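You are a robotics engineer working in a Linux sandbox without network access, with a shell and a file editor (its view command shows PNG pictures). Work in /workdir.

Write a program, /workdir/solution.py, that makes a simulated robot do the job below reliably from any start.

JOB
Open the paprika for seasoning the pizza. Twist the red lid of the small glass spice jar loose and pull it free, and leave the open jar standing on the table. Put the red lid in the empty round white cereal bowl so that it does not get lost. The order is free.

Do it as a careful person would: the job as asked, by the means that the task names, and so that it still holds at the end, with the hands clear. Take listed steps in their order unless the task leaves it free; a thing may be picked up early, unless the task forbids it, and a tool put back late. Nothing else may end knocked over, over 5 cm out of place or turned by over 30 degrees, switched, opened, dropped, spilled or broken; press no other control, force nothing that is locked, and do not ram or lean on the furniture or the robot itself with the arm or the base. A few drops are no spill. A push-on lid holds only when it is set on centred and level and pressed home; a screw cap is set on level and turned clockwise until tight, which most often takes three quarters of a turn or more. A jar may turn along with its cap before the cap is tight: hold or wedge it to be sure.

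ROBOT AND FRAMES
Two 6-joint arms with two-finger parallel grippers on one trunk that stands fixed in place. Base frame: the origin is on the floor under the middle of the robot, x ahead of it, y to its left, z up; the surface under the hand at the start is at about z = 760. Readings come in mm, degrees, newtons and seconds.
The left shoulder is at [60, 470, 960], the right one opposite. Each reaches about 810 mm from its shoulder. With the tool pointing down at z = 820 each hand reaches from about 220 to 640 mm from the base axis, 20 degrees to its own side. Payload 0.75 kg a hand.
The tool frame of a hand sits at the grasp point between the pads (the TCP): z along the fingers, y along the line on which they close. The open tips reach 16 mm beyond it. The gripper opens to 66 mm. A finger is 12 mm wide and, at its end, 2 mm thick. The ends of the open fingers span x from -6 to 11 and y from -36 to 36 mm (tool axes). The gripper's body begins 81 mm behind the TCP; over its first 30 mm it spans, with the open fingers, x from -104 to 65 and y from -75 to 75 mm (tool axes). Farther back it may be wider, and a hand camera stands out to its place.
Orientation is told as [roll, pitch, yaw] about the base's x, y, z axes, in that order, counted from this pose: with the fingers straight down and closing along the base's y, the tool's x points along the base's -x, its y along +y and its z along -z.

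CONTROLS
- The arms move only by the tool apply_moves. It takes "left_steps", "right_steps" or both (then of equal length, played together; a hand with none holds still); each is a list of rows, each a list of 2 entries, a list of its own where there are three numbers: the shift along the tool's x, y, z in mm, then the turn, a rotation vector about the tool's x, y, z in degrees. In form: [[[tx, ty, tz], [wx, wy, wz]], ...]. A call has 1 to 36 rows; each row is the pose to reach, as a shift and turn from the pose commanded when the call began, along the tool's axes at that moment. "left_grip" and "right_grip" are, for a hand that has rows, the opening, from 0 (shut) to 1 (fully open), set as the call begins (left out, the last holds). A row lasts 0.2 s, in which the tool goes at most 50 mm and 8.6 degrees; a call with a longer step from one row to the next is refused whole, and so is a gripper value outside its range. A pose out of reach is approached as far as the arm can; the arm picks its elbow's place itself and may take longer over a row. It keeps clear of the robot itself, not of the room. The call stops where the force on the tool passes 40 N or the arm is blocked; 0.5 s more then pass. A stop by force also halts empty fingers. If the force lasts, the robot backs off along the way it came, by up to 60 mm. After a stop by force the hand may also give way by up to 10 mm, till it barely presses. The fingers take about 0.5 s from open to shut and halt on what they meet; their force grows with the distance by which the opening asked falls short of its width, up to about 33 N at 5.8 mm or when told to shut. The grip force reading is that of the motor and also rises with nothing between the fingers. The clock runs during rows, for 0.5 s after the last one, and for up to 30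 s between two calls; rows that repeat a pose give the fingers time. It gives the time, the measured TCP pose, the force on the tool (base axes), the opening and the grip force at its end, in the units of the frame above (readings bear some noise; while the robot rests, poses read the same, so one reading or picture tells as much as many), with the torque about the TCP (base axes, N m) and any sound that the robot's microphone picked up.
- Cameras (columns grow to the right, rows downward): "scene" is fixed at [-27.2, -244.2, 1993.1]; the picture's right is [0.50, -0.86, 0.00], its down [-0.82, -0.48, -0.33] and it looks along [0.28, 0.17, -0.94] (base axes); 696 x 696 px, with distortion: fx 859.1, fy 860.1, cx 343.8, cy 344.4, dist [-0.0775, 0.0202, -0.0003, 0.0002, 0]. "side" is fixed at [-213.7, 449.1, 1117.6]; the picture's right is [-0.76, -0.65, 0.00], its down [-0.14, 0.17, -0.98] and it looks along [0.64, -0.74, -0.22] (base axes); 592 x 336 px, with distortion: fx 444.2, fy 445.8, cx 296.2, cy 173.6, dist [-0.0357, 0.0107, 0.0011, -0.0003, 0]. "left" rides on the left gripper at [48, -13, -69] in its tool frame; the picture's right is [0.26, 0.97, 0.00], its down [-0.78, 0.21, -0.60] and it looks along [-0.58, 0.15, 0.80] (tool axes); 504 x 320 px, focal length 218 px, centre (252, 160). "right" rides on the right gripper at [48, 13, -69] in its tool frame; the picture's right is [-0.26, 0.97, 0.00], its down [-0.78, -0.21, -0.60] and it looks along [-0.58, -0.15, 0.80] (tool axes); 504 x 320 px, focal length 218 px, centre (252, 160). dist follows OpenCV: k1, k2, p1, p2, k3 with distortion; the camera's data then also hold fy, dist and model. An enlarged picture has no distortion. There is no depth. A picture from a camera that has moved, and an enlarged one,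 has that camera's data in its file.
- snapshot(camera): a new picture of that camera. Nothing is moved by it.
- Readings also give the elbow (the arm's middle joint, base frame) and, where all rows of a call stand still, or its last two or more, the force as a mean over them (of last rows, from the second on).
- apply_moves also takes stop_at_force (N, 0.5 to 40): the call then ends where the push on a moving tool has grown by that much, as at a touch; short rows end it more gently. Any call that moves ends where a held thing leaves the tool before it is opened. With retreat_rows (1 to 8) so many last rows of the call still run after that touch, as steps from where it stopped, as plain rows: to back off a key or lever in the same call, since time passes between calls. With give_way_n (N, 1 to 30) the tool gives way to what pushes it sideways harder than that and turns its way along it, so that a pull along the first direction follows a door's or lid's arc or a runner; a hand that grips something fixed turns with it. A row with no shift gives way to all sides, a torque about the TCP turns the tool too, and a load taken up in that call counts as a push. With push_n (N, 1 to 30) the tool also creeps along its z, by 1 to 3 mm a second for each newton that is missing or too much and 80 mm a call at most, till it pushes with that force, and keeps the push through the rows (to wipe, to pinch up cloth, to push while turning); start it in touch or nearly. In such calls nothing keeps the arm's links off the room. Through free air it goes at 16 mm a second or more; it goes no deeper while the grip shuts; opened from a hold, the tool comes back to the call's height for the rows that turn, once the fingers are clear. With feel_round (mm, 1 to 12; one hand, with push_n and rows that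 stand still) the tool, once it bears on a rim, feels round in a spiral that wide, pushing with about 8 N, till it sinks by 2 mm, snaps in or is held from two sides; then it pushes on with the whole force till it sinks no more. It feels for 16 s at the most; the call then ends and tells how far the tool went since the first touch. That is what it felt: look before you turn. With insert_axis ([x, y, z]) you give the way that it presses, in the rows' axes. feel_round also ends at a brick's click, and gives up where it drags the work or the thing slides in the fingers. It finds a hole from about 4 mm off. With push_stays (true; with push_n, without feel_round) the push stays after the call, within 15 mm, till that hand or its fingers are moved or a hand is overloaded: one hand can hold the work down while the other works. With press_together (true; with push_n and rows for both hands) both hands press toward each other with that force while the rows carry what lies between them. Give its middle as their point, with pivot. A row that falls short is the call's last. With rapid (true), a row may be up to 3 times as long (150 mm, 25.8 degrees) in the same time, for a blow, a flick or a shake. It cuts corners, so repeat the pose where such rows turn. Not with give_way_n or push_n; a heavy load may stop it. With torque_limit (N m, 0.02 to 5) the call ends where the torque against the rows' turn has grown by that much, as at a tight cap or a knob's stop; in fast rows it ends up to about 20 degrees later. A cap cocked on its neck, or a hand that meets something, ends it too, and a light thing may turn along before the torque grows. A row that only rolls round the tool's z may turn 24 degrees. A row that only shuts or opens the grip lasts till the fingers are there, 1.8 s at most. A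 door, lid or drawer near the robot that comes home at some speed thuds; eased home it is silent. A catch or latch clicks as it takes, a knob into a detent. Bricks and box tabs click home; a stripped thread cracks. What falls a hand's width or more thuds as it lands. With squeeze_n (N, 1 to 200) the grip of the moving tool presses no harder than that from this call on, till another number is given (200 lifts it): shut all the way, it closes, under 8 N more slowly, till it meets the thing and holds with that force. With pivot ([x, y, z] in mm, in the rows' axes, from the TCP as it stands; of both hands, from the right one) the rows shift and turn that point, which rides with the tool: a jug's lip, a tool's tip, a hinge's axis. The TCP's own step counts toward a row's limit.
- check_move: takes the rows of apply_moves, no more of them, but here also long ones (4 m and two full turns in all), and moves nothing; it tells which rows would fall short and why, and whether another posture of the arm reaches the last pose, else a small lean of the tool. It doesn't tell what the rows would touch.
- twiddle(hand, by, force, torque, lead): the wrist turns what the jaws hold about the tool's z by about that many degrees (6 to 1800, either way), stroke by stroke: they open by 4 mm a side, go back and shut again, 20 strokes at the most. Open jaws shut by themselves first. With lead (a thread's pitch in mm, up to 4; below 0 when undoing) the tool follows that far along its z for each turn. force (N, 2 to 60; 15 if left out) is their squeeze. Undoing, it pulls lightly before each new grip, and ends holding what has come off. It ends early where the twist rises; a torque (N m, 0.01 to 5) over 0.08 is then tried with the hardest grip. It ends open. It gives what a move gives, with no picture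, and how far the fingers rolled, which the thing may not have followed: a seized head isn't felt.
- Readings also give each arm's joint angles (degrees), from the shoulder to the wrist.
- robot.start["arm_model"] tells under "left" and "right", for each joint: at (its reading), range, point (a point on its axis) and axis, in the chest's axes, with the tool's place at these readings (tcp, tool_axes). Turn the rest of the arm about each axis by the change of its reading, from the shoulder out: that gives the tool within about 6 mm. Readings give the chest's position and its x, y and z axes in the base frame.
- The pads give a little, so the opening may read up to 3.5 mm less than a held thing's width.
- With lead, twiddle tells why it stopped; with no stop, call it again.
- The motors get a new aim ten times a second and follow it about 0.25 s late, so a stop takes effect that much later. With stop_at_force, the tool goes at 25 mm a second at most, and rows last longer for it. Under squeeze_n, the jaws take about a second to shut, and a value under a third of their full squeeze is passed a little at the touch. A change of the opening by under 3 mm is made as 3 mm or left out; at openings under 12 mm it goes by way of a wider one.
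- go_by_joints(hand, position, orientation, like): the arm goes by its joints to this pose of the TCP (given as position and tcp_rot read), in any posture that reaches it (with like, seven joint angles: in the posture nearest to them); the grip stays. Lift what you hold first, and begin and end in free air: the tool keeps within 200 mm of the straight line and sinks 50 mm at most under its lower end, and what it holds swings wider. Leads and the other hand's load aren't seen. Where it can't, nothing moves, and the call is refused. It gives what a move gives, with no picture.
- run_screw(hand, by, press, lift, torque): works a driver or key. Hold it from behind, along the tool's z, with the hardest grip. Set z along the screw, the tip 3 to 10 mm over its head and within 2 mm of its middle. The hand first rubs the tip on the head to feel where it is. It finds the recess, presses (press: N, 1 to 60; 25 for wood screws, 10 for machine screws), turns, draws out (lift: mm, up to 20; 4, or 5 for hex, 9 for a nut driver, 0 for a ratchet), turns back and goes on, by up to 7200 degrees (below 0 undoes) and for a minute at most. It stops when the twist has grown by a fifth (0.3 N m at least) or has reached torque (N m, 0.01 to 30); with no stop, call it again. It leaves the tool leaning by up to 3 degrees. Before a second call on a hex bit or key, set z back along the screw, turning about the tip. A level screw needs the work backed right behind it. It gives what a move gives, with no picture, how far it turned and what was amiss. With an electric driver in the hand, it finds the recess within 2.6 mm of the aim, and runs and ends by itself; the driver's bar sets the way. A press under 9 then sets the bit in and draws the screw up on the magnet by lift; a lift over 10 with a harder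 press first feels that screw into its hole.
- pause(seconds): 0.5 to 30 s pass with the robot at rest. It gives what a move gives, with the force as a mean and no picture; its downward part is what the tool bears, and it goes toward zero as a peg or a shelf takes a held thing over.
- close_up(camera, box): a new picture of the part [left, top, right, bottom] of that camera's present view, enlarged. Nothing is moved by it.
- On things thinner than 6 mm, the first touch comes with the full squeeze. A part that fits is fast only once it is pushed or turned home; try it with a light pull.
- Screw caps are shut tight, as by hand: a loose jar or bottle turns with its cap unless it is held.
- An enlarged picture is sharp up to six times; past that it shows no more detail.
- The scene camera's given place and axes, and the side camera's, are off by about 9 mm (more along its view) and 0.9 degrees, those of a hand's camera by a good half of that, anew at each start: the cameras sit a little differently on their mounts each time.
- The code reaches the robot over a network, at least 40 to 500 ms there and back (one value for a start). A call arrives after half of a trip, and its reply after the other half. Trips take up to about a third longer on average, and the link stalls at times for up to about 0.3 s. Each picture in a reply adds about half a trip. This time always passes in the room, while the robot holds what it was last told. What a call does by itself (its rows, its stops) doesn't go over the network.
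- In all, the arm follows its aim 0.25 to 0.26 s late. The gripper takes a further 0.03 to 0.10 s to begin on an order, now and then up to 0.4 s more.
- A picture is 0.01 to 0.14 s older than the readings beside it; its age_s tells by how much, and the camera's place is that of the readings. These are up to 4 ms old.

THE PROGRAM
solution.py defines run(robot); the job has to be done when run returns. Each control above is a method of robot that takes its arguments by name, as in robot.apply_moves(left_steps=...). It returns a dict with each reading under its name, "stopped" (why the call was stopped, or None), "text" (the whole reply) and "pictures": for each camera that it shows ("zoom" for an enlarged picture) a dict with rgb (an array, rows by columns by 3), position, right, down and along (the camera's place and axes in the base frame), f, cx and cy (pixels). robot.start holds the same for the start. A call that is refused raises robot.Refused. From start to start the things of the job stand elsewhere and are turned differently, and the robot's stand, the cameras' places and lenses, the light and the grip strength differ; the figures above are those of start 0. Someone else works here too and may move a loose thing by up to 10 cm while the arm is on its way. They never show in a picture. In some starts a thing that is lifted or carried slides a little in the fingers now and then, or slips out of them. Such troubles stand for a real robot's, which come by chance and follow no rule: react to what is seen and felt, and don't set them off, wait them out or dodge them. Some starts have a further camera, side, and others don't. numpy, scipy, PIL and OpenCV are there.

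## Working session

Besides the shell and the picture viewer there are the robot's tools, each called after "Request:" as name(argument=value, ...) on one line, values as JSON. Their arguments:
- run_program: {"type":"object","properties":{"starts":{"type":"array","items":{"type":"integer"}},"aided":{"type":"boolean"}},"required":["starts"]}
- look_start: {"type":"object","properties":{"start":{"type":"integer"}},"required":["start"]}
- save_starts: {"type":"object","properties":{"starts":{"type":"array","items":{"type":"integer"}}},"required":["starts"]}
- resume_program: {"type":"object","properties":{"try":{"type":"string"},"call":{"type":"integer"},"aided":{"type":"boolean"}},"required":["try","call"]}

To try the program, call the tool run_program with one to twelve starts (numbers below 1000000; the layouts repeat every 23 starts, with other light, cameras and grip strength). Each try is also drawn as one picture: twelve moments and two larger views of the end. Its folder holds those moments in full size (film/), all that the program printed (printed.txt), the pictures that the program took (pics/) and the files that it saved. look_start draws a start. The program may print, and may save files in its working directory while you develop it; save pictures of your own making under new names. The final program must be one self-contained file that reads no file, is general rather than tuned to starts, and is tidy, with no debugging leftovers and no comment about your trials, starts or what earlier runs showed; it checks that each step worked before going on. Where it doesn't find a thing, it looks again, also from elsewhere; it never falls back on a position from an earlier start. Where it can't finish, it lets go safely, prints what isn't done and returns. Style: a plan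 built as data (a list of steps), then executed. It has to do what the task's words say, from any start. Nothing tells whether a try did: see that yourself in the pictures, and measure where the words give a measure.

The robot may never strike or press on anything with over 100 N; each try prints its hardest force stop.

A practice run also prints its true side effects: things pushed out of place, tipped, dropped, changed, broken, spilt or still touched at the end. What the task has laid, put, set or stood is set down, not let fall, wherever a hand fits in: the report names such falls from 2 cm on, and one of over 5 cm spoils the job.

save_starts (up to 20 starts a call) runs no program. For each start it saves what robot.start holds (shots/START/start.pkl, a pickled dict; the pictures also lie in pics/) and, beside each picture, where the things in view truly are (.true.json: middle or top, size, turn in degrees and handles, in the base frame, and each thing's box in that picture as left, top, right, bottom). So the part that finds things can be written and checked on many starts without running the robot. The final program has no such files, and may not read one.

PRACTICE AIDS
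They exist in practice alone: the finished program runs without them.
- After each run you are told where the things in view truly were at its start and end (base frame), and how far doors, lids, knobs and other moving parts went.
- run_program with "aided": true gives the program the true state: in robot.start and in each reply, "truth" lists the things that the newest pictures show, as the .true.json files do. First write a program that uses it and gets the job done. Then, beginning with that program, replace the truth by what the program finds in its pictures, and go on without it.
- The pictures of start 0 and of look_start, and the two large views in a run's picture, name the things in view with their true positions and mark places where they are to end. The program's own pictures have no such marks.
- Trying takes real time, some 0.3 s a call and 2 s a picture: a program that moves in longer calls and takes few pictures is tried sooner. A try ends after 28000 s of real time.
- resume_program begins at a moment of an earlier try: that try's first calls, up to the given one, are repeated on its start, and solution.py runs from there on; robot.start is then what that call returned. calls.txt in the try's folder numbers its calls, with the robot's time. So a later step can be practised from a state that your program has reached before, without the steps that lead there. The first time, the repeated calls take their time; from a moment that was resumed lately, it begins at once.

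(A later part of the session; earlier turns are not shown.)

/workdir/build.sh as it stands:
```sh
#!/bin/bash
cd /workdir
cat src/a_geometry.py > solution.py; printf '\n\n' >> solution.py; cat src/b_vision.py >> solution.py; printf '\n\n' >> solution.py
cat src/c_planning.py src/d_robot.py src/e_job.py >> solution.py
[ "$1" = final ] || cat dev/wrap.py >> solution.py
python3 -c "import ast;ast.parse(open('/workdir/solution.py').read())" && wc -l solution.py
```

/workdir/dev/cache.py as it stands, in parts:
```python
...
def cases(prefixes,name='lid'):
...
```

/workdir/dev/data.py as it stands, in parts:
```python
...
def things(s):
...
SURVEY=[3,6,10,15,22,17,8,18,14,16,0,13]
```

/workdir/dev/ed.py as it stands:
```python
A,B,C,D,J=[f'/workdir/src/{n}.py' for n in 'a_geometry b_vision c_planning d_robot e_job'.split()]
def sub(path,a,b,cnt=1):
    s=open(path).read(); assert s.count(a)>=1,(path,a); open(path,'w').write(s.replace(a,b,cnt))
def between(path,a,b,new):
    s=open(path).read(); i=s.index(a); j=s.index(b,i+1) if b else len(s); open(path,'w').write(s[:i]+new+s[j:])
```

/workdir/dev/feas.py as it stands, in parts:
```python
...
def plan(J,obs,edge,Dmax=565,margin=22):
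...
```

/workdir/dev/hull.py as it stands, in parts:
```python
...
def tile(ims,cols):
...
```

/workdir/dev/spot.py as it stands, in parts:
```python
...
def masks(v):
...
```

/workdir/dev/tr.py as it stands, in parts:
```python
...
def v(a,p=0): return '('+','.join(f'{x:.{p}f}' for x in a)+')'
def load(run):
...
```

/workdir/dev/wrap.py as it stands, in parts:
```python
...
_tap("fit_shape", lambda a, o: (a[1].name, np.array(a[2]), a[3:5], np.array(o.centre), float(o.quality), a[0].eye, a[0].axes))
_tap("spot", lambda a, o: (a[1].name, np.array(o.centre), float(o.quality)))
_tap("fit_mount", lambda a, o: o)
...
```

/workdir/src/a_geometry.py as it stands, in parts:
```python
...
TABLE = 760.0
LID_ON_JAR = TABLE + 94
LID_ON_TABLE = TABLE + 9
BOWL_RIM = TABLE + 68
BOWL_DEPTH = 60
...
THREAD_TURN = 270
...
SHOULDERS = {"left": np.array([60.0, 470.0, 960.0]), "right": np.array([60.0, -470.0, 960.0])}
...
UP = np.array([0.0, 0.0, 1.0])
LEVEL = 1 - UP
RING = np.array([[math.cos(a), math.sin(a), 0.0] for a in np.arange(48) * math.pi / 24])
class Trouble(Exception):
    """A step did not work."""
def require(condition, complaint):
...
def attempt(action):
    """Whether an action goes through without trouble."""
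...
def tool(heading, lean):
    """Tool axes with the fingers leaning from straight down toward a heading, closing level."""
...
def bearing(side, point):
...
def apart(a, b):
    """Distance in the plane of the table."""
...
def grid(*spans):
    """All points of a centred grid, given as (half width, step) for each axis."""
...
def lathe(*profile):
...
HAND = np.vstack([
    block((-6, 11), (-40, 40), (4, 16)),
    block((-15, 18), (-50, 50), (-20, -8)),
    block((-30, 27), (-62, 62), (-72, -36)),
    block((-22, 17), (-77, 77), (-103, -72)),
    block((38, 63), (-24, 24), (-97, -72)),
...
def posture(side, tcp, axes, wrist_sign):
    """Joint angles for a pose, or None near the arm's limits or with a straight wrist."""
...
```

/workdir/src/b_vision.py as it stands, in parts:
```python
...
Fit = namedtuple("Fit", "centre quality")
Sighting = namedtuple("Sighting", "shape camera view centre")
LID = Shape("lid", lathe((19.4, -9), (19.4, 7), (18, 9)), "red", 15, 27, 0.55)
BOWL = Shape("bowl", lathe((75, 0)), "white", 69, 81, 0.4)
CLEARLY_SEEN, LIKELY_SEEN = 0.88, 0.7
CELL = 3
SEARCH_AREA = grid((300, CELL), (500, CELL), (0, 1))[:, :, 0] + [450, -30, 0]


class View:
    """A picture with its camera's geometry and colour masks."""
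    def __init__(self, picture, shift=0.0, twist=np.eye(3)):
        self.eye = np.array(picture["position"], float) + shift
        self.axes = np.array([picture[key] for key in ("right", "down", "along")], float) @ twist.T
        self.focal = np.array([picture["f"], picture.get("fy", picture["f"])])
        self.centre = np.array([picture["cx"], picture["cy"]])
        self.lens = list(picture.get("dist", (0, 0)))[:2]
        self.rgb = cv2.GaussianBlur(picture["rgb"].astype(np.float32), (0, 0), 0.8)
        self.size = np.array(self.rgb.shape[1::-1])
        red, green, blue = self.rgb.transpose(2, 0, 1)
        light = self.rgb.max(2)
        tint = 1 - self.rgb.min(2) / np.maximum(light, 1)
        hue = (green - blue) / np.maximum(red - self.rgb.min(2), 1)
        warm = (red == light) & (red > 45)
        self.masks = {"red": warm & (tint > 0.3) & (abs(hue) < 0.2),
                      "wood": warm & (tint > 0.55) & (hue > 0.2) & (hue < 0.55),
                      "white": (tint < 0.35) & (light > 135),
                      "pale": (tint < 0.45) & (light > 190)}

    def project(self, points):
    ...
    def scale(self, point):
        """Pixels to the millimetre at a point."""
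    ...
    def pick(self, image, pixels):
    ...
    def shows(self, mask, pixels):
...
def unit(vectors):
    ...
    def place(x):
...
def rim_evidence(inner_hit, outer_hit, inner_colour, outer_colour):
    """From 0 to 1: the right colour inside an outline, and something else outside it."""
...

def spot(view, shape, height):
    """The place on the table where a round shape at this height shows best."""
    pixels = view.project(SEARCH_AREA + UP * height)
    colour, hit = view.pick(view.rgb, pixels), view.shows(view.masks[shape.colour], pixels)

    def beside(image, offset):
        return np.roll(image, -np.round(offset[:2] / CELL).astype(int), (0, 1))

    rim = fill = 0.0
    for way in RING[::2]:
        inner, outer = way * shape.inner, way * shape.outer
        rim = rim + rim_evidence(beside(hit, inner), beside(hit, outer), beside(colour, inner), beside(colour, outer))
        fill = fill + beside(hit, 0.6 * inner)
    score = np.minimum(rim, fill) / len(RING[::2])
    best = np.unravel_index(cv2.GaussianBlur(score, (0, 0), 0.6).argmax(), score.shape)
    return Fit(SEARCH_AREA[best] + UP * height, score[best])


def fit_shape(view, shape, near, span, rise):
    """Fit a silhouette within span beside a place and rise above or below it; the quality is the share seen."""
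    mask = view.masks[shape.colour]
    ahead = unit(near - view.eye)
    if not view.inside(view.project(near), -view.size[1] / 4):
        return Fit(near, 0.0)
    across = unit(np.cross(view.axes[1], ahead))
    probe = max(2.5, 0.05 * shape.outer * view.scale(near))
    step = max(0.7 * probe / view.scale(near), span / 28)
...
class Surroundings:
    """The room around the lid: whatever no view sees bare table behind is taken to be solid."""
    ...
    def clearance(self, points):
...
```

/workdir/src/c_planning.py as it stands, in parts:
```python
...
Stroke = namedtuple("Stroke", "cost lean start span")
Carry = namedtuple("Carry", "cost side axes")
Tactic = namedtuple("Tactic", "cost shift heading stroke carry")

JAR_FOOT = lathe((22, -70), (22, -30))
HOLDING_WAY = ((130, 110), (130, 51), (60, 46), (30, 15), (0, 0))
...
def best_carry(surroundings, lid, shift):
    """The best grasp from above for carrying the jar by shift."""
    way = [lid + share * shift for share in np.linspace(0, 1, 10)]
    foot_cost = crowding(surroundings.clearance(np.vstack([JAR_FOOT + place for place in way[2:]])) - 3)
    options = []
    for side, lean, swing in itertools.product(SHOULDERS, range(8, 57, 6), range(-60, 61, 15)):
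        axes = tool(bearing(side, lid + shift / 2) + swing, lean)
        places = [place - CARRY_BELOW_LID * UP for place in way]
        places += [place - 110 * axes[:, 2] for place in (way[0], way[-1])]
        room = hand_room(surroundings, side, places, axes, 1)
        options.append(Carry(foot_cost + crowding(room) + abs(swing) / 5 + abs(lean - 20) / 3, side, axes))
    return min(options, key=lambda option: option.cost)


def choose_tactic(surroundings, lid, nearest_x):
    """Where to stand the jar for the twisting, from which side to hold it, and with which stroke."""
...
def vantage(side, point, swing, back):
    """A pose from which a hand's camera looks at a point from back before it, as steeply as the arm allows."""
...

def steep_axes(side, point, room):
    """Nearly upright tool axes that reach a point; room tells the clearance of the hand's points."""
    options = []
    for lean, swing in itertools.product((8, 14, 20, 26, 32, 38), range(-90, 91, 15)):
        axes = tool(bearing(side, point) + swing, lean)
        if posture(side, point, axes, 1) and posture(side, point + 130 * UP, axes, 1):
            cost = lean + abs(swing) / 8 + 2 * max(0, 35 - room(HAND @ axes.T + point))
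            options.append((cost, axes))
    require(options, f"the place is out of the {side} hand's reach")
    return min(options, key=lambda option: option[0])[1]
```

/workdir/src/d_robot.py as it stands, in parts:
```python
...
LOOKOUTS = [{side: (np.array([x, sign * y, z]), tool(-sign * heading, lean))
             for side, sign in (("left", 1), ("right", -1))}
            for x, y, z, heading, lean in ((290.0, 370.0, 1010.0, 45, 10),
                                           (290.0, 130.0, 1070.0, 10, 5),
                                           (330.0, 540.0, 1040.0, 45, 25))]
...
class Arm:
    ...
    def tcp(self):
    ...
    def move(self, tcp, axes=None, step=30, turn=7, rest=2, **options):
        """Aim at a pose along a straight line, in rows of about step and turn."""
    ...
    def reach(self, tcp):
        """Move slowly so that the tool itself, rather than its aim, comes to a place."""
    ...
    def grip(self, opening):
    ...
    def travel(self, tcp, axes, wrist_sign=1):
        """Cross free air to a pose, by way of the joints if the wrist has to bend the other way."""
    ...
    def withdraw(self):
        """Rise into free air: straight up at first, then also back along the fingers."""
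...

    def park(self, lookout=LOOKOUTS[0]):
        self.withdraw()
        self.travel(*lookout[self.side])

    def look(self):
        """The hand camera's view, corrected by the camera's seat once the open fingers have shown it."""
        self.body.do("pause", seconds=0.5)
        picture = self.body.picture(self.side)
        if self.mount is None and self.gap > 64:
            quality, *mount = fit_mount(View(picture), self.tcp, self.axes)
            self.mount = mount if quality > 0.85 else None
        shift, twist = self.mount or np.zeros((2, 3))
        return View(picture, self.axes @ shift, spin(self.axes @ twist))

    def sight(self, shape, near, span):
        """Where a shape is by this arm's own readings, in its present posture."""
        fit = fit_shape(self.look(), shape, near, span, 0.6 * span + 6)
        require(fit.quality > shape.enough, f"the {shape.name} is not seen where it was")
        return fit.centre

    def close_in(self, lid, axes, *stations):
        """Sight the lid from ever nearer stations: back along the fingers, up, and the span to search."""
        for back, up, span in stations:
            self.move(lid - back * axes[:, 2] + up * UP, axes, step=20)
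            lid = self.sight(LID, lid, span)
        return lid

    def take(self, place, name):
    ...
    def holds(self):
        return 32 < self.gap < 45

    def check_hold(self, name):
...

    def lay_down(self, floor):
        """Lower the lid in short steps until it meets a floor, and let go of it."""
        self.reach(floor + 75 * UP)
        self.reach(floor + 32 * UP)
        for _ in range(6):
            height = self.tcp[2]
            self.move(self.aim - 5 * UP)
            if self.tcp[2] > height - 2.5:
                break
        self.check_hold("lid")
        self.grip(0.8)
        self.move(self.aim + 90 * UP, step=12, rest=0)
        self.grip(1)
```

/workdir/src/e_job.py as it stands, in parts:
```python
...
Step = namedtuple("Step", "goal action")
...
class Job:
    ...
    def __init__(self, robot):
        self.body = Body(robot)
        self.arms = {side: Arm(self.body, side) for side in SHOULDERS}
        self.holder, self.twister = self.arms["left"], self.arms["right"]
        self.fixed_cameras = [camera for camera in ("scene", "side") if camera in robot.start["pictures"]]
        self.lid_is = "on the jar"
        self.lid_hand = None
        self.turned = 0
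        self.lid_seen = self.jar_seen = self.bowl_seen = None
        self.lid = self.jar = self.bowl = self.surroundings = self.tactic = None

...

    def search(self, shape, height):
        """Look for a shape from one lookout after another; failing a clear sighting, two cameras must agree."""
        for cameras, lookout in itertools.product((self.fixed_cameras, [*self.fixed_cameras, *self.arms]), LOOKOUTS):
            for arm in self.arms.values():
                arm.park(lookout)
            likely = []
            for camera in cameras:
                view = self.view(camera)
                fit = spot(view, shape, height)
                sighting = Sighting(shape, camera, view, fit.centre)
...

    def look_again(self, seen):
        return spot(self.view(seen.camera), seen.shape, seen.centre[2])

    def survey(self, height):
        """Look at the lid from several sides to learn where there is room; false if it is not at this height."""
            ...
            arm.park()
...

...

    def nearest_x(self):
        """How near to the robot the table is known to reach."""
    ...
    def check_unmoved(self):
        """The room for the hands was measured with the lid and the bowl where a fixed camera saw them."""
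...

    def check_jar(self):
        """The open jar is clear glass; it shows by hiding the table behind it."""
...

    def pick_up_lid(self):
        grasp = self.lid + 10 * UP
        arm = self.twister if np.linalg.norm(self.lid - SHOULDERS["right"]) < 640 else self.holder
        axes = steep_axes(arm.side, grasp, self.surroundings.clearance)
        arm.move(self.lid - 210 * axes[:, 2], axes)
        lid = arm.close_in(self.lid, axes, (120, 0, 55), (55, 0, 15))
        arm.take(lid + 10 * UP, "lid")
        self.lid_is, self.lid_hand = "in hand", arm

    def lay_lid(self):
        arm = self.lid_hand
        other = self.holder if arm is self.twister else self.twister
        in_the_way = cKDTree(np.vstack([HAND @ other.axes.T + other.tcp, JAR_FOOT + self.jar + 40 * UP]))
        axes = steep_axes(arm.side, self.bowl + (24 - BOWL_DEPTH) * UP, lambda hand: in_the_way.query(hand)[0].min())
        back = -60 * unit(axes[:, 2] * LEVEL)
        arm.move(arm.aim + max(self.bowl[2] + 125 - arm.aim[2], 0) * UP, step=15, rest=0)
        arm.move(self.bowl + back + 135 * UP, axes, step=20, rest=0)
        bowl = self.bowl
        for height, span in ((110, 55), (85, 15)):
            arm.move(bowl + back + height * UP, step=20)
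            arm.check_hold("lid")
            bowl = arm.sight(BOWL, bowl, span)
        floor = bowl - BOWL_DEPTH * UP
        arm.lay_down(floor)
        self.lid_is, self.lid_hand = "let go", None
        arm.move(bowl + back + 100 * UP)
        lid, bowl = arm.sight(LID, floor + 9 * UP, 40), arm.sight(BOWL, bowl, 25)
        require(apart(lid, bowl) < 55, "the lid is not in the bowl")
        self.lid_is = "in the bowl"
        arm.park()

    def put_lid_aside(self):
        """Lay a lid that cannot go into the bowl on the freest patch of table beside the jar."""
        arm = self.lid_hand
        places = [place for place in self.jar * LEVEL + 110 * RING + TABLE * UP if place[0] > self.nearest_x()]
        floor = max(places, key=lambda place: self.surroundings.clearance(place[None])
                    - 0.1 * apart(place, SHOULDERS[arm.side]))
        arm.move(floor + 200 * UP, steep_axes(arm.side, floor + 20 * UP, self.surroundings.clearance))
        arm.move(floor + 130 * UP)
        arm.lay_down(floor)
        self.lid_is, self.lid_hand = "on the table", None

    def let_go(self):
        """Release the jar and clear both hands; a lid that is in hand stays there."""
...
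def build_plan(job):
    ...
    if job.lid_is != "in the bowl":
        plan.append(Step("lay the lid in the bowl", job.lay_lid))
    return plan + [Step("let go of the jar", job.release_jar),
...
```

View /tmp/m0.png

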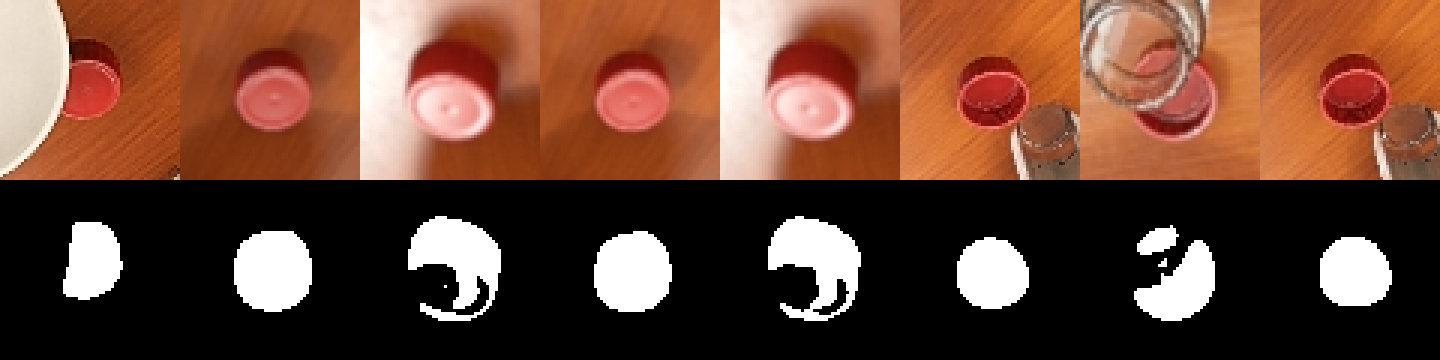

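```bash
cd /workdir && python3 - <<'E'
exec(open('/workdir/dev/ed.py').read())
# vision
sub(B,'SEARCH_AREA = grid((300, CELL), (500, CELL), (0, 1))[:, :, 0] + [450, -30, 0]\n','WORK_AREA = np.array([450.0, -30.0, 0.0]), 300, 500\n')
between(B,'def spot(view','def fit_shape','''def spot(view, shape, middle, half_depth, half_width):
    """The place in a level area where a round shape shows best."""
    area = grid((half_depth, CELL), (half_width, CELL), (0, 1))[:, :, 0] + middle
    pixels = view.project(area)
    colour, hit = view.pick(view.rgb, pixels), view.shows(view.masks[shape.colour], pixels)
    hit_or_glare = hit | view.pick(view.masks["pale"], pixels)

    def beside(image, offset):
        return np.roll(image, -np.round(offset[:2] / CELL).astype(int), (0, 1))

    rim = fill = 0.0
    for way in RING[::2]:
        inner, outer = way * shape.inner, way * shape.outer
        rim = rim + rim_evidence(beside(hit, inner), beside(hit, outer), beside(colour, inner), beside(colour, outer))
        fill = fill + beside(hit_or_glare, 0.6 * inner)
    score = np.minimum(rim, fill) / len(RING[::2])
    best = np.unravel_index(cv2.GaussianBlur(score, (0, 0), 0.6).argmax(), score.shape)
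    return Fit(area[best], score[best])


def scan(view, shape, height):
    """The best place for a shape at this height in the whole work area."""
    return spot(view, shape, np.array([450.0, -30.0, height]), 300, 500)


''')
sub(B,'WORK_AREA = np.array([450.0, -30.0, 0.0]), 300, 500\n','')
# planning
sub(C,'JAR_FOOT = lathe((22, -70), (22, -30))','JAR = lathe((22, -70), (22, -30), (19, 5))\nBOWL_WALL = lathe((75, 0), (68, -25), (50, -50))')
sub(C,'JAR_FOOT + place','JAR + place')
sub(C,'foot_cost','jar_cost',2)
between(C,'def steep_axes','','''def steep_grasp(sides, point, surroundings, *bodies):
    """The arm and the nearly upright tool axes that reach a point well clear of the bodies."""
    in_the_way = cKDTree(np.vstack(bodies))
    options = []
    for side, lean, swing in itertools.product(sides, range(8, 45, 6), range(-90, 91, 15)):
        axes = tool(bearing(side, point) + swing, lean)
        if posture(side, point, axes, 1) and posture(side, point + 130 * UP, axes, 1):
            hand = HAND @ axes.T + point
            room = min(in_the_way.query(hand)[0].min(), surroundings.clearance(hand) + 20 if surroundings else 99)
            options.append(Grasp(lean + abs(swing) / 8 + 2 * max(0, 35 - room), side, axes))
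    require(options, "the place is out of reach")
    return min(options, key=lambda option: option.cost)


''')
s=open(C).read().replace('Carry = namedtuple("Carry"','Grasp = namedtuple("Grasp"').replace('Carry(','Grasp('); open(C,'w').write(s)
# robot
sub(D,'return 32 < self.gap < 45','return 12 < self.gap < 45')
sub(D,'''    def close_in(self''','''    def sight_lying(self, near, span):
        """Where a lid that lies at a known height is, whichever way up."""
        fit = spot(self.look(), LID, near, span + LID.outer, span + LID.outer)
        require(fit.quality > 0.4 and apart(fit.centre, near) < span, "the lid is not seen lying there")
        return fit.centre

    def close_in(self''')
between(D,'    def lay_down','','''    def touch_down(self, floor):
        """Sink in short steps until the fingers, or what they hold, meet a floor."""
        self.reach(floor + 32 * UP)
        for _ in range(6):
            height = self.tcp[2]
            self.move(self.aim - 5 * UP)
            if self.tcp[2] > height - 2.5:
                break
        self.taken_at = self.aim[2]

    def lay_down(self, floor):
        self.reach(floor + 75 * UP)
        self.touch_down(floor)
        self.check_hold("lid")
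        self.grip(0.8)
        self.move(self.aim + 90 * UP, step=12, rest=0)
        self.grip(1)


''')
# job
sub(J,'fit = spot(view, shape, height)','fit = scan(view, shape, height)')
sub(J,'return spot(self.view(seen.camera)','return scan(self.view(seen.camera)')
between(J,'    def survey(self','    def nearest_x','''    def survey(self):
        """Look at the lid from several sides to learn where there is room; false if it is not on the jar."""
        self.lid_seen = self.search(LID, LID_ON_JAR)
        sightings, lid = [], self.lid_seen.centre
        for side, stations in SURVEY.items():
            arm = self.arms[side]
            if arm.mount is None:
                arm.look()
            for swing, back in stations:
                pose = vantage(side, lid, swing, back)
                if pose:
                    arm.move(*pose)
                    view = arm.look()
                    fit = fit_shape(view, LID, lid, 60, 30)
                    if fit.quality > LID.enough:
                        sightings.append(Sighting(LID, side, view, fit.centre))
                        lid = np.mean([seen.centre for seen in sightings], 0) * LEVEL + LID_ON_JAR * UP
            arm.park()
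        if len(sightings) < 2:
            return False
        self.check_unmoved()
        self.jar, self.jar_seen = lid, self.lid_seen
        self.surroundings = Surroundings(lid, [self.lid_seen, *sightings])
        return True

    def look_around(self):
        """Find the bowl, and find out where the lid is."""
        self.bowl_seen = self.search(BOWL, BOWL_RIM)
        self.bowl = self.bowl_seen.centre
        if self.lid_hand:
            return
        loose = self.turned > THREAD_TURN
        if loose and attempt(self.check_lid):
            self.lid_is = "in the bowl"
        elif self.survey():
            self.lid_is = "on the jar"
            self.tactic = choose_tactic(self.surroundings, self.jar, self.nearest_x())
        else:
            require(loose, "the hands' cameras do not find the lid")
            self.lid_is = "on the table"

''')
sub(J,'''    def check_jar(self):''','''    def check_lid(self):
        """Look down into the bowl."""
        for side in ("right", "left"):
            pose = vantage(side, self.bowl, 0, 45)
            if pose:
                arm = self.arms[side]
                arm.move(*pose)
                arm.sight_lying(arm.sight(BOWL, self.bowl, 55) + (9 - BOWL_DEPTH) * UP, 50)
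                arm.park()
                return
        raise Trouble("the bowl is out of reach")

    def check_jar(self):''')
between(J,'    def pick_up_lid','    def let_go','''    def pick_up_lid(self):
        lid = self.search(LID, LID_ON_TABLE).centre
        _, side, axes = steep_grasp(SHOULDERS, lid + 10 * UP, self.surroundings, JAR + self.jar, BOWL_WALL + self.bowl)
        arm, ahead = self.arms[side], axes[:, 2]
        arm.move(lid - 220 * ahead, axes)
        for back, span in ((140, 60), (90, 24), (55, 18)):
            arm.move(lid - back * ahead, step=20)
            lid = arm.sight_lying(lid, span)
        arm.touch_down((lid - 8 * ahead) * LEVEL + TABLE * UP)
        arm.grip(0)
        arm.check_hold("lid")
        self.lid_is, self.lid_hand = "in hand", arm
        arm.move(arm.aim - 90 * ahead + 20 * UP, step=12, rest=0)

    def lay_lid(self):
        arm = self.lid_hand
        other = self.holder if arm is self.twister else self.twister
        axes = steep_grasp([arm.side], self.bowl + (24 - BOWL_DEPTH) * UP, None,
                           JAR + self.jar, HAND @ other.axes.T + other.tcp).axes
        back = -60 * unit(axes[:, 2] * LEVEL)
        arm.move(arm.aim + max(self.bowl[2] + 125 - arm.aim[2], 0) * UP, step=15, rest=0)
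        arm.move(self.bowl + back + 135 * UP, axes, step=20, rest=0)
        bowl = self.bowl
        for height, span in ((110, 55), (85, 15)):
            arm.move(bowl + back + height * UP, step=20)
            arm.check_hold("lid")
            bowl = arm.sight(BOWL, bowl, span)
        arm.lay_down(bowl - BOWL_DEPTH * UP)
        self.lid_is, self.lid_hand = "let go", None
        arm.park()

    def put_lid_aside(self):
        """Lay a lid that cannot go into the bowl on the freest patch of table beside the jar."""
        arm = self.lid_hand
        places = [place for place in self.jar * LEVEL + 110 * RING + TABLE * UP if place[0] > self.nearest_x()]
        floor = max(places, key=lambda place: self.surroundings.clearance(place[None])
                    - 0.1 * apart(place, SHOULDERS[arm.side]))
        arm.move(floor + 200 * UP, steep_grasp([arm.side], floor + 20 * UP, self.surroundings, JAR + self.jar).axes)
        arm.move(floor + 130 * UP)
        arm.lay_down(floor)
        self.lid_is, self.lid_hand = "on the table", None

''')
sub(J,'''        plan.append(Step("lay the lid in the bowl", job.lay_lid))''','''        plan += [Step("lay the lid in the bowl", job.lay_lid),
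                 Step("check that the lid lies in the bowl", job.check_lid)]''')
sub(J,'self.lid = self.jar = self.bowl','self.jar = self.bowl')
E
cat dev/t8.py; cat dev/data.py
```

```text
exec(open('/workdir/dev/hull.py').read().split("if __name__")[0])
def park_views(run):
    L=pickle.load(open(run+'/log.pkl','rb'))
    if len(L[0])==3:
        S=snaps(run); out={}
        for c,p,pose in S:
            if c not in out: out[c]=p
        return out
    P=pics(run,L); out={}
    for i,p in P.items(): out.setdefault(L[i][1]['camera'],p)
    return out
for run in sorted(sum((glob.glob(f'/workdir/runs/{p}*') for p in sys.argv[1:]),[])):
    s=int(run.split('start')[-1]); th=things(s%23); V={c:View(p) for c,p in park_views(run).items()}; line=f'{s:3d}'
    for shape,h,name in((LID,LID_ON_JAR,'lid'),(BOWL,BOWL_RIM,'small bowl')):
        line+=' |'
        for c in('scene','side','left','right'):
            if c in V: f=spot(V[c],shape,h); line+=f' {c[:2]} {f.quality:.2f}/{apart(f.centre,th[name]):3.0f}'
            else: line+=' '*12
    print(line)
import pickle,glob,sys,time,json
import numpy as np
from scipy.spatial.transform import Rotation
DOWN=np.diag([-1.,1.,-1.]); np.set_printoptions(precision=1,suppress=True,linewidth=200)
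def things(s):
    th={}
    for f in glob.glob(f'/workdir/shots/{s}/pics/*.true.json'):
        for t in json.load(open(f))['things']: th[t['name']]=np.array(t['centre'])
    return th
def snaps(run):
    out=[]
    for n,k,r in pickle.load(open(run+'/log.pkl','rb')):
        if 'left_position' in r: last=r
        if n=='snapshot':
            h=k['camera']; pose=None
            if h in('left','right'): pose=(np.array(last[h+'_position']),Rotation.from_euler('xyz',last[h+'_tcp_rot'],degrees=True).as_matrix()@DOWN)
            out.append((h,r['pictures'][h],pose))
    return out
SURVEY=[3,6,10,15,22,17,8,18,14,16,0,13]
```

```bash
cd /workdir && python3 - <<'E'
exec(open('/workdir/dev/ed.py').read())
between(C,'def steep_grasp','','''def clearance_from(*bodies):
    """A measure of how far points stay from bodies whose places are known."""
    tree = cKDTree(np.vstack(bodies))
    return lambda points: tree.query(points)[0].min()


def steep_grasp(sides, point, *clearances):
    """The arm and the nearly upright tool axes that reach a point with most room."""
    options = []
    for side, lean, swing in itertools.product(sides, range(8, 45, 6), range(-90, 91, 15)):
        axes = tool(bearing(side, point) + swing, lean)
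        if posture(side, point, axes, 1) and posture(side, point + 130 * UP, axes, 1):
            tightness = sum(max(0, 35 - clearance(HAND @ axes.T + point)) for clearance in clearances)
            options.append(Grasp(lean + abs(swing) / 8 + 2 * tightness, side, axes))
    require(options, "the place is out of reach")
    return min(options, key=lambda option: option.cost)


''')
sub(J,'''steep_grasp(SHOULDERS, lid + 10 * UP, self.surroundings, JAR + self.jar, BOWL_WALL + self.bowl)''','''steep_grasp(SHOULDERS, lid + 10 * UP, self.surroundings.clearance,
                                    clearance_from(JAR + self.jar, BOWL_WALL + self.bowl))''')
sub(J,'''(24 - BOWL_DEPTH) * UP, None,
                           JAR + self.jar, HAND @ other.axes.T + other.tcp).axes''','''(24 - BOWL_DEPTH) * UP,
                           clearance_from(JAR + self.jar, HAND @ other.axes.T + other.tcp)).axes''')
sub(J,'''        arm.move(floor + 200 * UP, steep_grasp([arm.side], floor + 20 * UP, self.surroundings, JAR + self.jar).axes)
''','''        grasp = steep_grasp([arm.side], floor + 20 * UP, self.surroundings.clearance, clearance_from(JAR + self.jar))
        arm.move(floor + 200 * UP, grasp.axes)
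''')
E
sed -i 's/_tap("spot", lambda/_tap("spot", lambda/' dev/wrap.py
cat > /tmp/a.py <<'E'
exec(open('/workdir/dev/hull.py').read().split("if __name__")[0])
res={}
for run in sorted(glob.glob('/workdir/runs/01[1345]_*')):
    s=int(run.split('start')[-1]); th=things(s%23); L=pickle.load(open(run+'/log.pkl','rb'))
    fs=sorted(glob.glob(run+'/pics/*.png')); done=set()
    fs2=[f for f in fs if not f.split('/')[-1].startswith('000')]; j=0
    for i,(n,k,r,who,notes) in enumerate(L):
        if n!='snapshot': continue
        c=k['camera']; f=fs2[j]; j+=1
        if c in done or c not in('scene',) or i>8: continue
        done.add(c); pic=dict(r['pictures'][c],rgb=np.array(Image.open(f).convert('RGB'))); w=View(pic)
        for shape,h,name,rad in((LID,LID_ON_JAR,'lid',30),(BOWL,BOWL_RIM,'small bowl',85)):
            a=scan(w,shape,h); w2=View(pic); m=w2.masks[shape.colour].astype(np.uint8); cv2.circle(m,tuple(w.project(a.centre).astype(int).tolist()),int(rad*w.scale(a.centre)),0,-1); w2.masks[shape.colour]=m>0
            b=scan(w2,shape,h); res.setdefault(name,[]).append((a.quality,apart(a.centre,th[name]),b.quality))
for k,r in res.items(): r=np.array(r); print(k,len(r),'true q',np.sort(r[:,0])[:6].round(2).tolist(),'err',np.sort(r[:,1])[-3:],'distractor',np.sort(r[:,2])[-8:].round(2).tolist())
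E
python3 /tmp/a.py
```

```text
lid 32 true q [0.54, 0.92, 0.92, 0.96, 0.96, 0.96] err [21.2 21.6 25.6] distractor [0.67, 0.68, 0.69, 0.7, 0.7, 0.72, 0.72, 0.91]
small bowl 32 true q [0.71, 0.72, 0.99, 1.0, 1.0, 1.0] err [ 20.  373.3 381.4] distractor [0.74, 0.76, 0.76, 0.76, 0.77, 0.77, 0.77, 0.8]
```

```bash
cd /workdir && cat > /tmp/a.py <<'E'
exec(open('/workdir/dev/hull.py').read().split("if __name__")[0])
ims=[]
def test(tag,pic,th):
    w=View(pic); a=scan(w,LID,LID_ON_JAR); m=w.masks['red'].astype(np.uint8)
    cv2.circle(m,tuple(w.project(th['lid']).astype(int).tolist()),int(55*w.scale(th['lid'])),0,-1); w.masks['red']=m>0
    b=scan(w,LID,LID_ON_JAR); w.masks['pale'][:]=False; c=scan(w,LID,LID_ON_JAR)
    if b.quality>.78 or a.quality<.88:
        print(tag,round(a.quality,2),v(a.centre-th['lid']),'distr',round(b.quality,2),v(b.centre),'without glare',round(c.quality,2))
        u=w.project(b.centre if b.quality>.78 else th['lid']).astype(int)+100; img=cv2.copyMakeBorder(pic['rgb'][...,::-1],100,100,100,100,0)
        im=cv2.resize(img[u[1]-40:u[1]+40,u[0]-40:u[0]+40],(160,160)); cv2.putText(im,tag,(2,14),0,.45,(255,255,0),1); ims.append(im)
for run in sorted(glob.glob('/workdir/runs/01[1345]_*')):
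    s=int(run.split('start')[-1]); th=things(s%23); L=pickle.load(open(run+'/log.pkl','rb')); done=set()
    fs2=[f for f in sorted(glob.glob(run+'/pics/*.png')) if not f.split('/')[-1].startswith('000')]; j=0
    for i,(n,k,r,who,notes) in enumerate(L[:9]):
        if n!='snapshot': continue
        c=k['camera']; f=fs2[j]; j+=1
        if c in done or c not in('scene',): continue
        done.add(c); test(f'{s}{c}',dict(r['pictures'][c],rgb=np.array(Image.open(f).convert('RGB'))),th)
for s in range(40):
    st=pickle.load(open(f'/workdir/shots/{s}/start.pkl','rb'))
    if 'side' in st['pictures']: test(f'{s}side',st['pictures']['side'],things(s%23))
cv2.imwrite('/tmp/m0.png',tile(ims[:16],8))
E
python3 /tmp/a.py
```

```text
11scene 1.0 (7,13,0) distr 0.91 (735,-453,854) without glare 0.91
65scene 0.54 (-1,4,0) distr 0.29 (627,-198,854) without glare 0.25
1side 0.99 (1,-15,0) distr 0.87 (582,-195,854) without glare 0.87
5side 1.0 (-7,-14,0) distr 0.8 (639,-237,854) without glare 0.8
8side 0.92 (-7,-3,0) distr 0.82 (615,-117,854) without glare 0.82
9side 0.95 (15,56,0) distr 0.78 (639,-333,854) without glare 0.78
24side 0.99 (-2,0,0) distr 0.8 (654,-510,854) without glare 0.8
38side 1.0 (10,-9,0) distr 0.78 (579,-123,854) without glare 0.78
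```

View /tmp/m0.png

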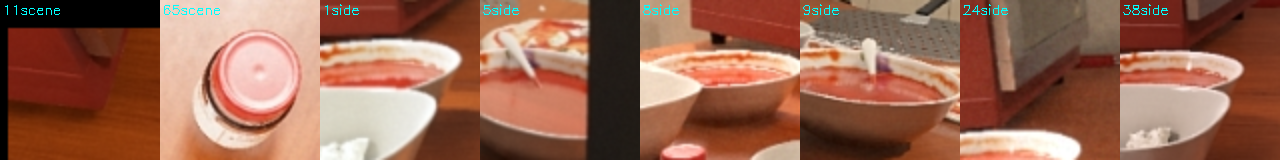

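```bash
cd /workdir && python3 - <<'E'
exec(open('/workdir/dev/ed.py').read())
between(B,'    colour, hit = view.pick(view.rgb, pixels)','    def beside','''    colour, hit = view.pick(view.rgb, pixels), view.pick(view.masks[shape.colour], pixels)
    filled = view.shows(view.masks[shape.colour] | view.masks["pale"], pixels)

''')
sub(B,'beside(hit_or_glare,','beside(filled,')
sub(D,'''        self.withdraw()
        self.travel(*lookout[self.side])''','''        if self.aim is not lookout[self.side][0]:
            self.withdraw()
            self.travel(*lookout[self.side])''')
sub(D,'if self.aim is not lookout[self.side][0]:','if not np.array_equal(self.aim, lookout[self.side][0]):')
between(J,'    def search(self','    def look_again','''    def park(self, lookout=LOOKOUTS[0]):
        for arm in self.arms.values():
            arm.park(lookout)

    def find(self, shape, height, cameras):
        """A clear sighting by a fixed camera, or one on which two cameras agree, or None."""
        likely = []
        for camera in cameras:
            view = self.view(camera)
            fit = scan(view, shape, height)
            if fit.quality > CLEARLY_SEEN and camera in self.fixed_cameras:
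                return Sighting(shape, camera, view, fit.centre)
            if fit.quality > LIKELY_SEEN:
                likely.append(Sighting(shape, camera, view, fit.centre))
        return next((a for a, b in itertools.combinations(likely, 2) if apart(a.centre, b.centre) < 45), None)

    def search(self, shape, height):
        """Look for a shape with the arms at one lookout after another; at last with the hands' cameras too."""
        for cameras, lookout in itertools.product((self.fixed_cameras, [*self.fixed_cameras, *self.arms]), LOOKOUTS):
            self.park(lookout)
            sighting = self.find(shape, height, cameras)
            if sighting:
                self.park()
                return sighting
        raise Trouble(f"the {shape.name} is nowhere to be seen")

''')
E
cat > /tmp/a.py <<'E'
exec(open('/workdir/dev/cache.py').read())
base=open('/workdir/src/b_vision.py').read()
V={'old':base,'t22':base.replace('(tint > 0.3) & (abs(hue) < 0.2)','(tint > 0.22) & (abs(hue) < 0.2)'),
 'slope':base.replace('(tint > 0.3) & (abs(hue) < 0.2)','(tint > 0.14) & (abs(hue) < np.minimum(0.2, 0.65 * tint))')}
S=[]
for run in sorted(glob.glob('/workdir/runs/01[1345]_*')):
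    s=int(run.split('start')[-1]); L=pickle.load(open(run+'/log.pkl','rb')); f=[f for f in sorted(glob.glob(run+'/pics/*.png')) if not f.split('/')[-1].startswith('000')][0]
    r=next(l[2] for l in L if l[0]=='snapshot'); S.append((s,dict(r['pictures']['scene'],rgb=np.array(Image.open(f).convert('RGB')))))
for s in range(40): S.append((s,pickle.load(open(f'/workdir/shots/{s}/start.pkl','rb'))['pictures']['scene']))
C=[c for c in cases(['013','014','015']) if c['T']['lid']['centre'][2]>800 and c['f'][1][2]>820][::3]
R={}
for name,src in V.items():
    G=dict(globals()); exec(src,G); q=[]
    for s,pic in S:
        th=things(s%23); w=G['View'](pic); a=G['spot'](w,LID,th['lid'],60,60); m=w.masks['red'].astype(np.uint8)
        cv2.circle(m,tuple(w.project(th['lid']).astype(int).tolist()),int(55*w.scale(th['lid'])),0,-1); w.masks['red']=m>0
        q.append((a.quality,G['scan'](w,LID,LID_ON_JAR).quality))
    q=np.array(q); print(name,'parked',np.sort(q[:32,0])[:5].round(2).tolist(),'start',np.sort(q[32:,0])[:14].round(2).tolist(),'distr',np.sort(q[:,1])[-5:].round(2).tolist())
    r=[]
    for c in C:
        w=G['View'](dict(c['pic'],rgb=np.array(Image.open(c['file']).convert('RGB')))); w.eye,w.axes=c['f'][5:7]
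        g=G['fit_shape'](w,G['LID'],c['f'][1],*c['f'][2]); r.append((g.quality,*g.centre))
    R[name]=r=np.array(r); print('   fit',len(r),np.sort(r[:,0])[:8].round(2).tolist(),np.sort(np.linalg.norm(r[:,1:]-R['old'][:,1:],axis=1))[-5:])
E
python3 /tmp/a.py
```

```text
old parked [0.5, 0.96, 0.96, 0.99, 1.0] start [0.83, 0.88, 0.97, 0.99, 1.0, 1.0, 1.0, 1.0, 1.0, 1.0, 1.0, 1.0, 1.0, 1.0] distr [0.74, 0.75, 0.77, 0.91, 0.91]
   fit 139 [0.0, 0.0, 0.0, 0.73, 0.75, 0.77, 0.77, 0.79] [0. 0. 0. 0. 0.]
t22 parked [0.71, 0.96, 0.99, 1.0, 1.0] start [0.83, 0.92, 0.97, 0.99, 1.0, 1.0, 1.0, 1.0, 1.0, 1.0, 1.0, 1.0, 1.0, 1.0] distr [0.73, 0.75, 0.8, 0.91, 0.91]
   fit 139 [0.0, 0.0, 0.0, 0.73, 0.75, 0.77, 0.79, 0.79] [ 0.7  3.2  4.4 30.9 44.8]
slope parked [0.79, 0.99, 1.0, 1.0, 1.0] start [0.85, 0.88, 0.97, 0.99, 1.0, 1.0, 1.0, 1.0, 1.0, 1.0, 1.0, 1.0, 1.0, 1.0] distr [0.75, 0.75, 0.79, 0.91, 0.91]
   fit 139 [0.0, 0.0, 0.0, 0.73, 0.75, 0.75, 0.77, 0.79] [ 0.6  0.6  0.6  3.2 44.8]
```

```bash
cd /workdir && python3 - <<'E'
exec(open('/workdir/dev/ed.py').read())
sub(B,'(tint > 0.3) & (abs(hue) < 0.2)','(tint > 0.14) & (abs(hue) < np.minimum(0.2, 0.65 * tint))')
between(B,'def spot(view','def scan','''def spot(view, shape, middle, half_depth, half_width):
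    """The place in a level area where a round shape shows best."""
    area = grid((half_depth + shape.outer, CELL), (half_width + shape.outer, CELL), (0, 1))[:, :, 0] + middle
    pixels = view.project(area)
    colour, hit = view.pick(view.rgb, pixels), view.pick(view.masks[shape.colour], pixels)
    filled = view.shows(view.masks[shape.colour] | view.masks["pale"], pixels)
    margin = shape.outer // CELL

    def beside(image, offset):
        return np.roll(image, -np.round(offset[:2] / CELL).astype(int), (0, 1))[margin:-margin, margin:-margin]

    rim = fill = 0.0
    for way in RING[::2]:
        inner, outer = way * shape.inner, way * shape.outer
        rim = rim + rim_evidence(beside(hit, inner), beside(hit, outer), beside(colour, inner), beside(colour, outer))
        fill = fill + beside(filled, 0.6 * inner)
    score = np.minimum(rim, fill) / len(RING[::2])
    best = np.unravel_index(cv2.GaussianBlur(score, (0, 0), 0.6).argmax(), score.shape)
    return Fit(area[margin:, margin:][best], score[best])


''')
sub(D,'''near, span + LID.outer, span + LID.outer)
        require(fit.quality > 0.4 and apart(fit.centre, near) < span,''','''near, span, span)
        require(fit.quality > 0.4,''')
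sub(J,'(9 - BOWL_DEPTH) * UP, 50)','(9 - BOWL_DEPTH) * UP, 36)')
E
sed -i "s/^V={.*/V={'old':base}/; /^ 'slope'/d" /tmp/a.py; python3 /tmp/a.py; ./build.sh; cat dev/drop.py >> solution.py
```

```text
old parked [0.79, 0.99, 1.0, 1.0, 1.0] start [0.85, 0.88, 0.97, 0.99, 1.0, 1.0, 1.0, 1.0, 1.0, 1.0, 1.0, 1.0, 1.0, 1.0] distr [0.72, 0.73, 0.75, 0.75, 0.79]
   fit 139 [0.0, 0.0, 0.0, 0.73, 0.75, 0.75, 0.77, 0.79] [0. 0. 0. 0. 0.]
959 solution.py
```

Request:
run_program(starts=[62,64,65,66,67,73], aided=true)

```text
start 62: the program ran to its end; ended at 390 s after 205 calls; force stops 0; side effects: none; picture: runs/016_start62/film.png
truly, at the start (base frame, mm): spice jar middle [477.0, 172.0, 810.0], turned 57.0 degrees; lid middle [477.0, 172.0, 854.0], turned 57.0 degrees; small bowl middle [393.0, -120.0, 794.0], turned -88.0 degrees; mozzarella piece middle [634.0, 31.0, 795.0], turned -87.0 degrees; mozzarella piece middle [632.0, 56.0, 794.0], turned -80.0 degrees; mozzarella piece middle [664.0, 8.0, 805.0], turned -89.0 degrees; mozzarella piece middle [647.0, 15.0, 784.0], turned -98.0 degrees; salt shaker middle [470.0, 320.0, 804.0], turned -90.0 degrees; mozzarella piece middle [647.0, 39.0, 778.0], turned -88.0 degrees; mozzarella piece middle [671.0, 37.0, 801.0], turned -56.0 degrees; mozzarella crumb middle [627.0, 80.0, 772.0], turned -82.0 degrees; mozzarella piece middle [653.0, 58.0, 791.0], turned -92.0 degrees; mozzarella piece middle [688.0, 2.0, 798.0], turned -91.0 degrees; mozzarella piece middle [675.0, 11.0, 785.0], turned -95.0 degrees; mozzarella piece middle [649.0, 86.0, 790.0], turned -100.0 degrees; mozzarella piece middle [678.0, 37.0, 786.0], turned -84.0 degrees
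truly, at the end (base frame, mm): spice jar middle [382.0, 85.0, 810.0], turned 59.0 degrees; lid middle [388.0, -114.0, 777.0], turned -37.0 degrees; small bowl middle [382.0, -103.0, 794.0], turned -87.0 degrees; salt shaker middle [470.0, 320.0, 804.0], turned -90.0 degrees; pizza pan middle [440.0, -680.0, 769.0], turned -90.0 degrees; pastry brush middle [570.0, 630.0, 766.0], turned -85.0 degrees
Trouble: TEST DROP.
Trouble: the lid is not seen lying there.
Done: the open jar stands on the table and its lid lies in the bowl.

start 64: the program ran to its end; ended at 346 s after 211 calls; force stops 0; side effects: none; picture: runs/016_start64/film.png
truly, at the start (base frame, mm): spice jar middle [421.0, 64.0, 810.0], turned -4.0 degrees; lid middle [421.0, 64.0, 854.0], turned -4.0 degrees; small bowl middle [500.0, -255.0, 794.0], turned 116.0 degrees; salt shaker middle [520.0, 170.0, 804.0], turned -90.0 degrees
truly, at the end (base frame, mm): spice jar middle [423.0, 64.0, 810.0], turned -4.0 degrees; lid middle [492.0, -263.0, 777.0], turned -28.0 degrees; small bowl middle [500.0, -255.0, 794.0], turned 116.0 degrees; salt shaker middle [520.0, 170.0, 804.0], turned -90.0 degrees; pastry brush middle [620.0, 480.0, 766.0], turned -85.0 degrees
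Trouble: TEST DROP.
Trouble: the lid is not seen lying there.
Done: the open jar stands on the table and its lid lies in the bowl.

start 65: the program ran to its end; ended at 320 s after 223 calls; force stops 0; side effects: none; picture: runs/016_start65/film.png
truly, at the start (base frame, mm): spice jar middle [385.0, 113.0, 810.0], turned 137.0 degrees; lid middle [385.0, 113.0, 854.0], turned 137.0 degrees; small bowl middle [384.0, -129.0, 794.0], turned 179.0 degrees; salt shaker middle [470.0, 220.0, 804.0], turned -90.0 degrees; mozzarella piece middle [634.0, -69.0, 795.0], turned -87.0 degrees; mozzarella piece middle [632.0, -44.0, 794.0], turned -80.0 degrees; mozzarella piece middle [664.0, -92.0, 805.0], turned -89.0 degrees; mozzarella piece middle [653.0, -42.0, 791.0], turned -92.0 degrees; mozzarella piece middle [671.0, -63.0, 801.0], turned -56.0 degrees; mozzarella piece middle [649.0, -14.0, 790.0], turned -100.0 degrees; mozzarella piece middle [688.0, -98.0, 798.0], turned -91.0 degrees; mozzarella piece middle [678.0, -63.0, 786.0], turned -84.0 degrees; square bowl middle [684.0, -35.0, 804.0], turned -90.0 degrees; mozzarella piece middle [699.0, -82.0, 780.0], turned -87.0 degrees; mozzarella piece middle [710.0, -70.0, 795.0], turned -106.0 degrees
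truly, at the end (base frame, mm): spice jar middle [371.0, 59.0, 810.0], turned 160.0 degrees; lid middle [335.0, 162.0, 769.0], turned -13.0 degrees; small bowl middle [384.0, -129.0, 794.0], turned 179.0 degrees; salt shaker middle [470.0, 220.0, 804.0], turned -90.0 degrees
Trouble: the jar is not seen where it was set down.
Trouble: TEST DROP.
Trouble: the lid is not seen lying there.
Trouble: the place is out of reach.
Trouble: the place is out of reach.
Trouble: the place is out of reach.
Trouble: the place is out of reach.
Not done: lay the lid in the bowl; check that the lid lies in the bowl; let go of the jar; check that the open jar stands.

start 66: the program ran to its end; ended at 532 s after 349 calls; force stops 0; side effects: small bowl was pushed out of place; picture: runs/016_start66/film.png
truly, at the start (base frame, mm): spice jar middle [363.0, 103.0, 810.0], turned -104.0 degrees; lid middle [363.0, 103.0, 854.0], turned -104.0 degrees; small bowl middle [433.0, -157.0, 794.0], turned -133.0 degrees; salt shaker middle [470.0, 320.0, 804.0], turned -90.0 degrees; mozzarella piece middle [634.0, 31.0, 795.0], turned -87.0 degrees; mozzarella piece middle [632.0, 56.0, 794.0], turned -80.0 degrees; mozzarella piece middle [664.0, 8.0, 805.0], turned -89.0 degrees; mozzarella piece middle [647.0, 15.0, 784.0], turned -98.0 degrees; mozzarella piece middle [647.0, 39.0, 778.0], turned -88.0 degrees; mozzarella piece middle [671.0, 37.0, 801.0], turned -56.0 degrees; mozzarella crumb middle [627.0, 80.0, 772.0], turned -82.0 degrees; mozzarella piece middle [653.0, 58.0, 791.0], turned -92.0 degrees; mozzarella piece middle [688.0, 2.0, 798.0], turned -91.0 degrees; mozzarella piece middle [649.0, 86.0, 790.0], turned -100.0 degrees
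truly, at the end (base frame, mm): spice jar middle [364.0, 103.0, 810.0], turned -99.0 degrees; lid middle [417.0, -237.0, 777.0], turned -160.0 degrees; small bowl middle [415.0, -236.0, 794.0], turned -118.0 degrees; salt shaker middle [470.0, 320.0, 804.0], turned -90.0 degrees; pizza pan middle [440.0, -680.0, 769.0], turned -90.0 degrees
Trouble: TEST DROP.
Trouble: the lid is not seen lying there.
Trouble: the lid is not seen lying there.
Trouble: the lid is not seen lying there.
Trouble: the lid is not seen lying there.
Trouble: the lid is not seen lying there.
Trouble: the lid is not seen lying there.
Trouble: the lid is not seen lying there.
Trouble: the lid is not between the fingers.
Trouble: the lid is not seen lying there.
Done: the open jar stands on the table and its lid lies in the bowl.

start 67: the program ran to its end; ended at 255 s after 174 calls; force stops 0; side effects: spice jar tipped; spice jar was pushed out of place; picture: runs/016_start67/film.png
truly, at the start (base frame, mm): spice jar middle [367.0, 84.0, 810.0], turned -99.0 degrees; lid middle [367.0, 84.0, 854.0], turned -99.0 degrees; small bowl middle [437.0, -97.0, 794.0], turned 2.0 degrees; salt shaker middle [470.0, 270.0, 804.0], turned -90.0 degrees; mozzarella piece middle [634.0, -19.0, 795.0], turned -87.0 degrees; mozzarella piece middle [632.0, 5.0, 794.0], turned -80.0 degrees
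truly, at the end (base frame, mm): spice jar middle [349.0, 108.0, 782.0], turned -157.0 degrees; lid middle [366.0, 200.0, 769.0], turned -166.0 degrees; small bowl middle [437.0, -97.0, 794.0], turned 2.0 degrees; salt shaker middle [470.0, 270.0, 804.0], turned -90.0 degrees; pastry brush middle [570.0, 580.0, 766.0], turned -85.0 degrees
Trouble: TEST DROP.
Trouble: the lid is not seen lying there.
Trouble: the place is out of reach.
Trouble: the place is out of reach.
Trouble: the place is out of reach.
Trouble: the place is out of reach.
Trouble: the place is out of reach.
Not done: lay the lid in the bowl; check that the lid lies in the bowl; let go of the jar; check that the open jar stands.

start 73: the program ran to its end; ended at 356 s after 201 calls; force stops 0; side effects: spice jar tipped; spice jar was pushed out of place; picture: runs/016_start73/film.png
truly, at the start (base frame, mm): spice jar middle [445.0, 135.0, 810.0], turned -18.0 degrees; lid middle [445.0, 135.0, 854.0], turned -18.0 degrees; small bowl middle [502.0, -164.0, 794.0], turned -7.0 degrees; salt shaker middle [470.0, 320.0, 804.0], turned -90.0 degrees; mozzarella piece middle [632.0, 56.0, 794.0], turned -80.0 degrees; mozzarella crumb middle [627.0, 80.0, 772.0], turned -82.0 degrees; mozzarella piece middle [649.0, 86.0, 790.0], turned -100.0 degrees; mozzarella piece middle [634.0, 31.0, 795.0], turned -87.0 degrees; mozzarella piece middle [653.0, 58.0, 791.0], turned -92.0 degrees; mozzarella piece middle [647.0, 39.0, 778.0], turned -88.0 degrees; mozzarella piece middle [671.0, 37.0, 801.0], turned -56.0 degrees; mozzarella piece middle [663.0, 65.0, 778.0], turned -104.0 degrees; square bowl middle [684.0, 65.0, 804.0], turned -90.0 degrees; mozzarella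 piece middle [647.0, 15.0, 784.0], turned -98.0 degrees; mozzarella piece middle [664.0, 8.0, 805.0], turned -89.0 degrees; mozzarella crumb middle [689.0, 126.0, 773.0], turned -75.0 degrees
truly, at the end (base frame, mm): spice jar middle [494.0, -66.0, 781.0], turned 2.0 degrees; lid middle [445.0, 132.0, 769.0], turned -176.0 degrees; small bowl middle [505.0, -180.0, 794.0], turned -4.0 degrees; salt shaker middle [470.0, 320.0, 804.0], turned -90.0 degrees; pizza pan middle [440.0, -680.0, 769.0], turned -90.0 degrees; pastry brush middle [570.0, 630.0, 766.0], turned -85.0 degrees
Trouble: TEST DROP.
Trouble: the lid is not seen lying there.
Trouble: the place is out of reach.
Trouble: the place is out of reach.
Trouble: the place is out of reach.
Trouble: the place is out of reach.
Trouble: the place is out of reach.
Not done: lay the lid in the bowl; check that the lid lies in the bowl; let go of the jar; check that the open jar stands.
```

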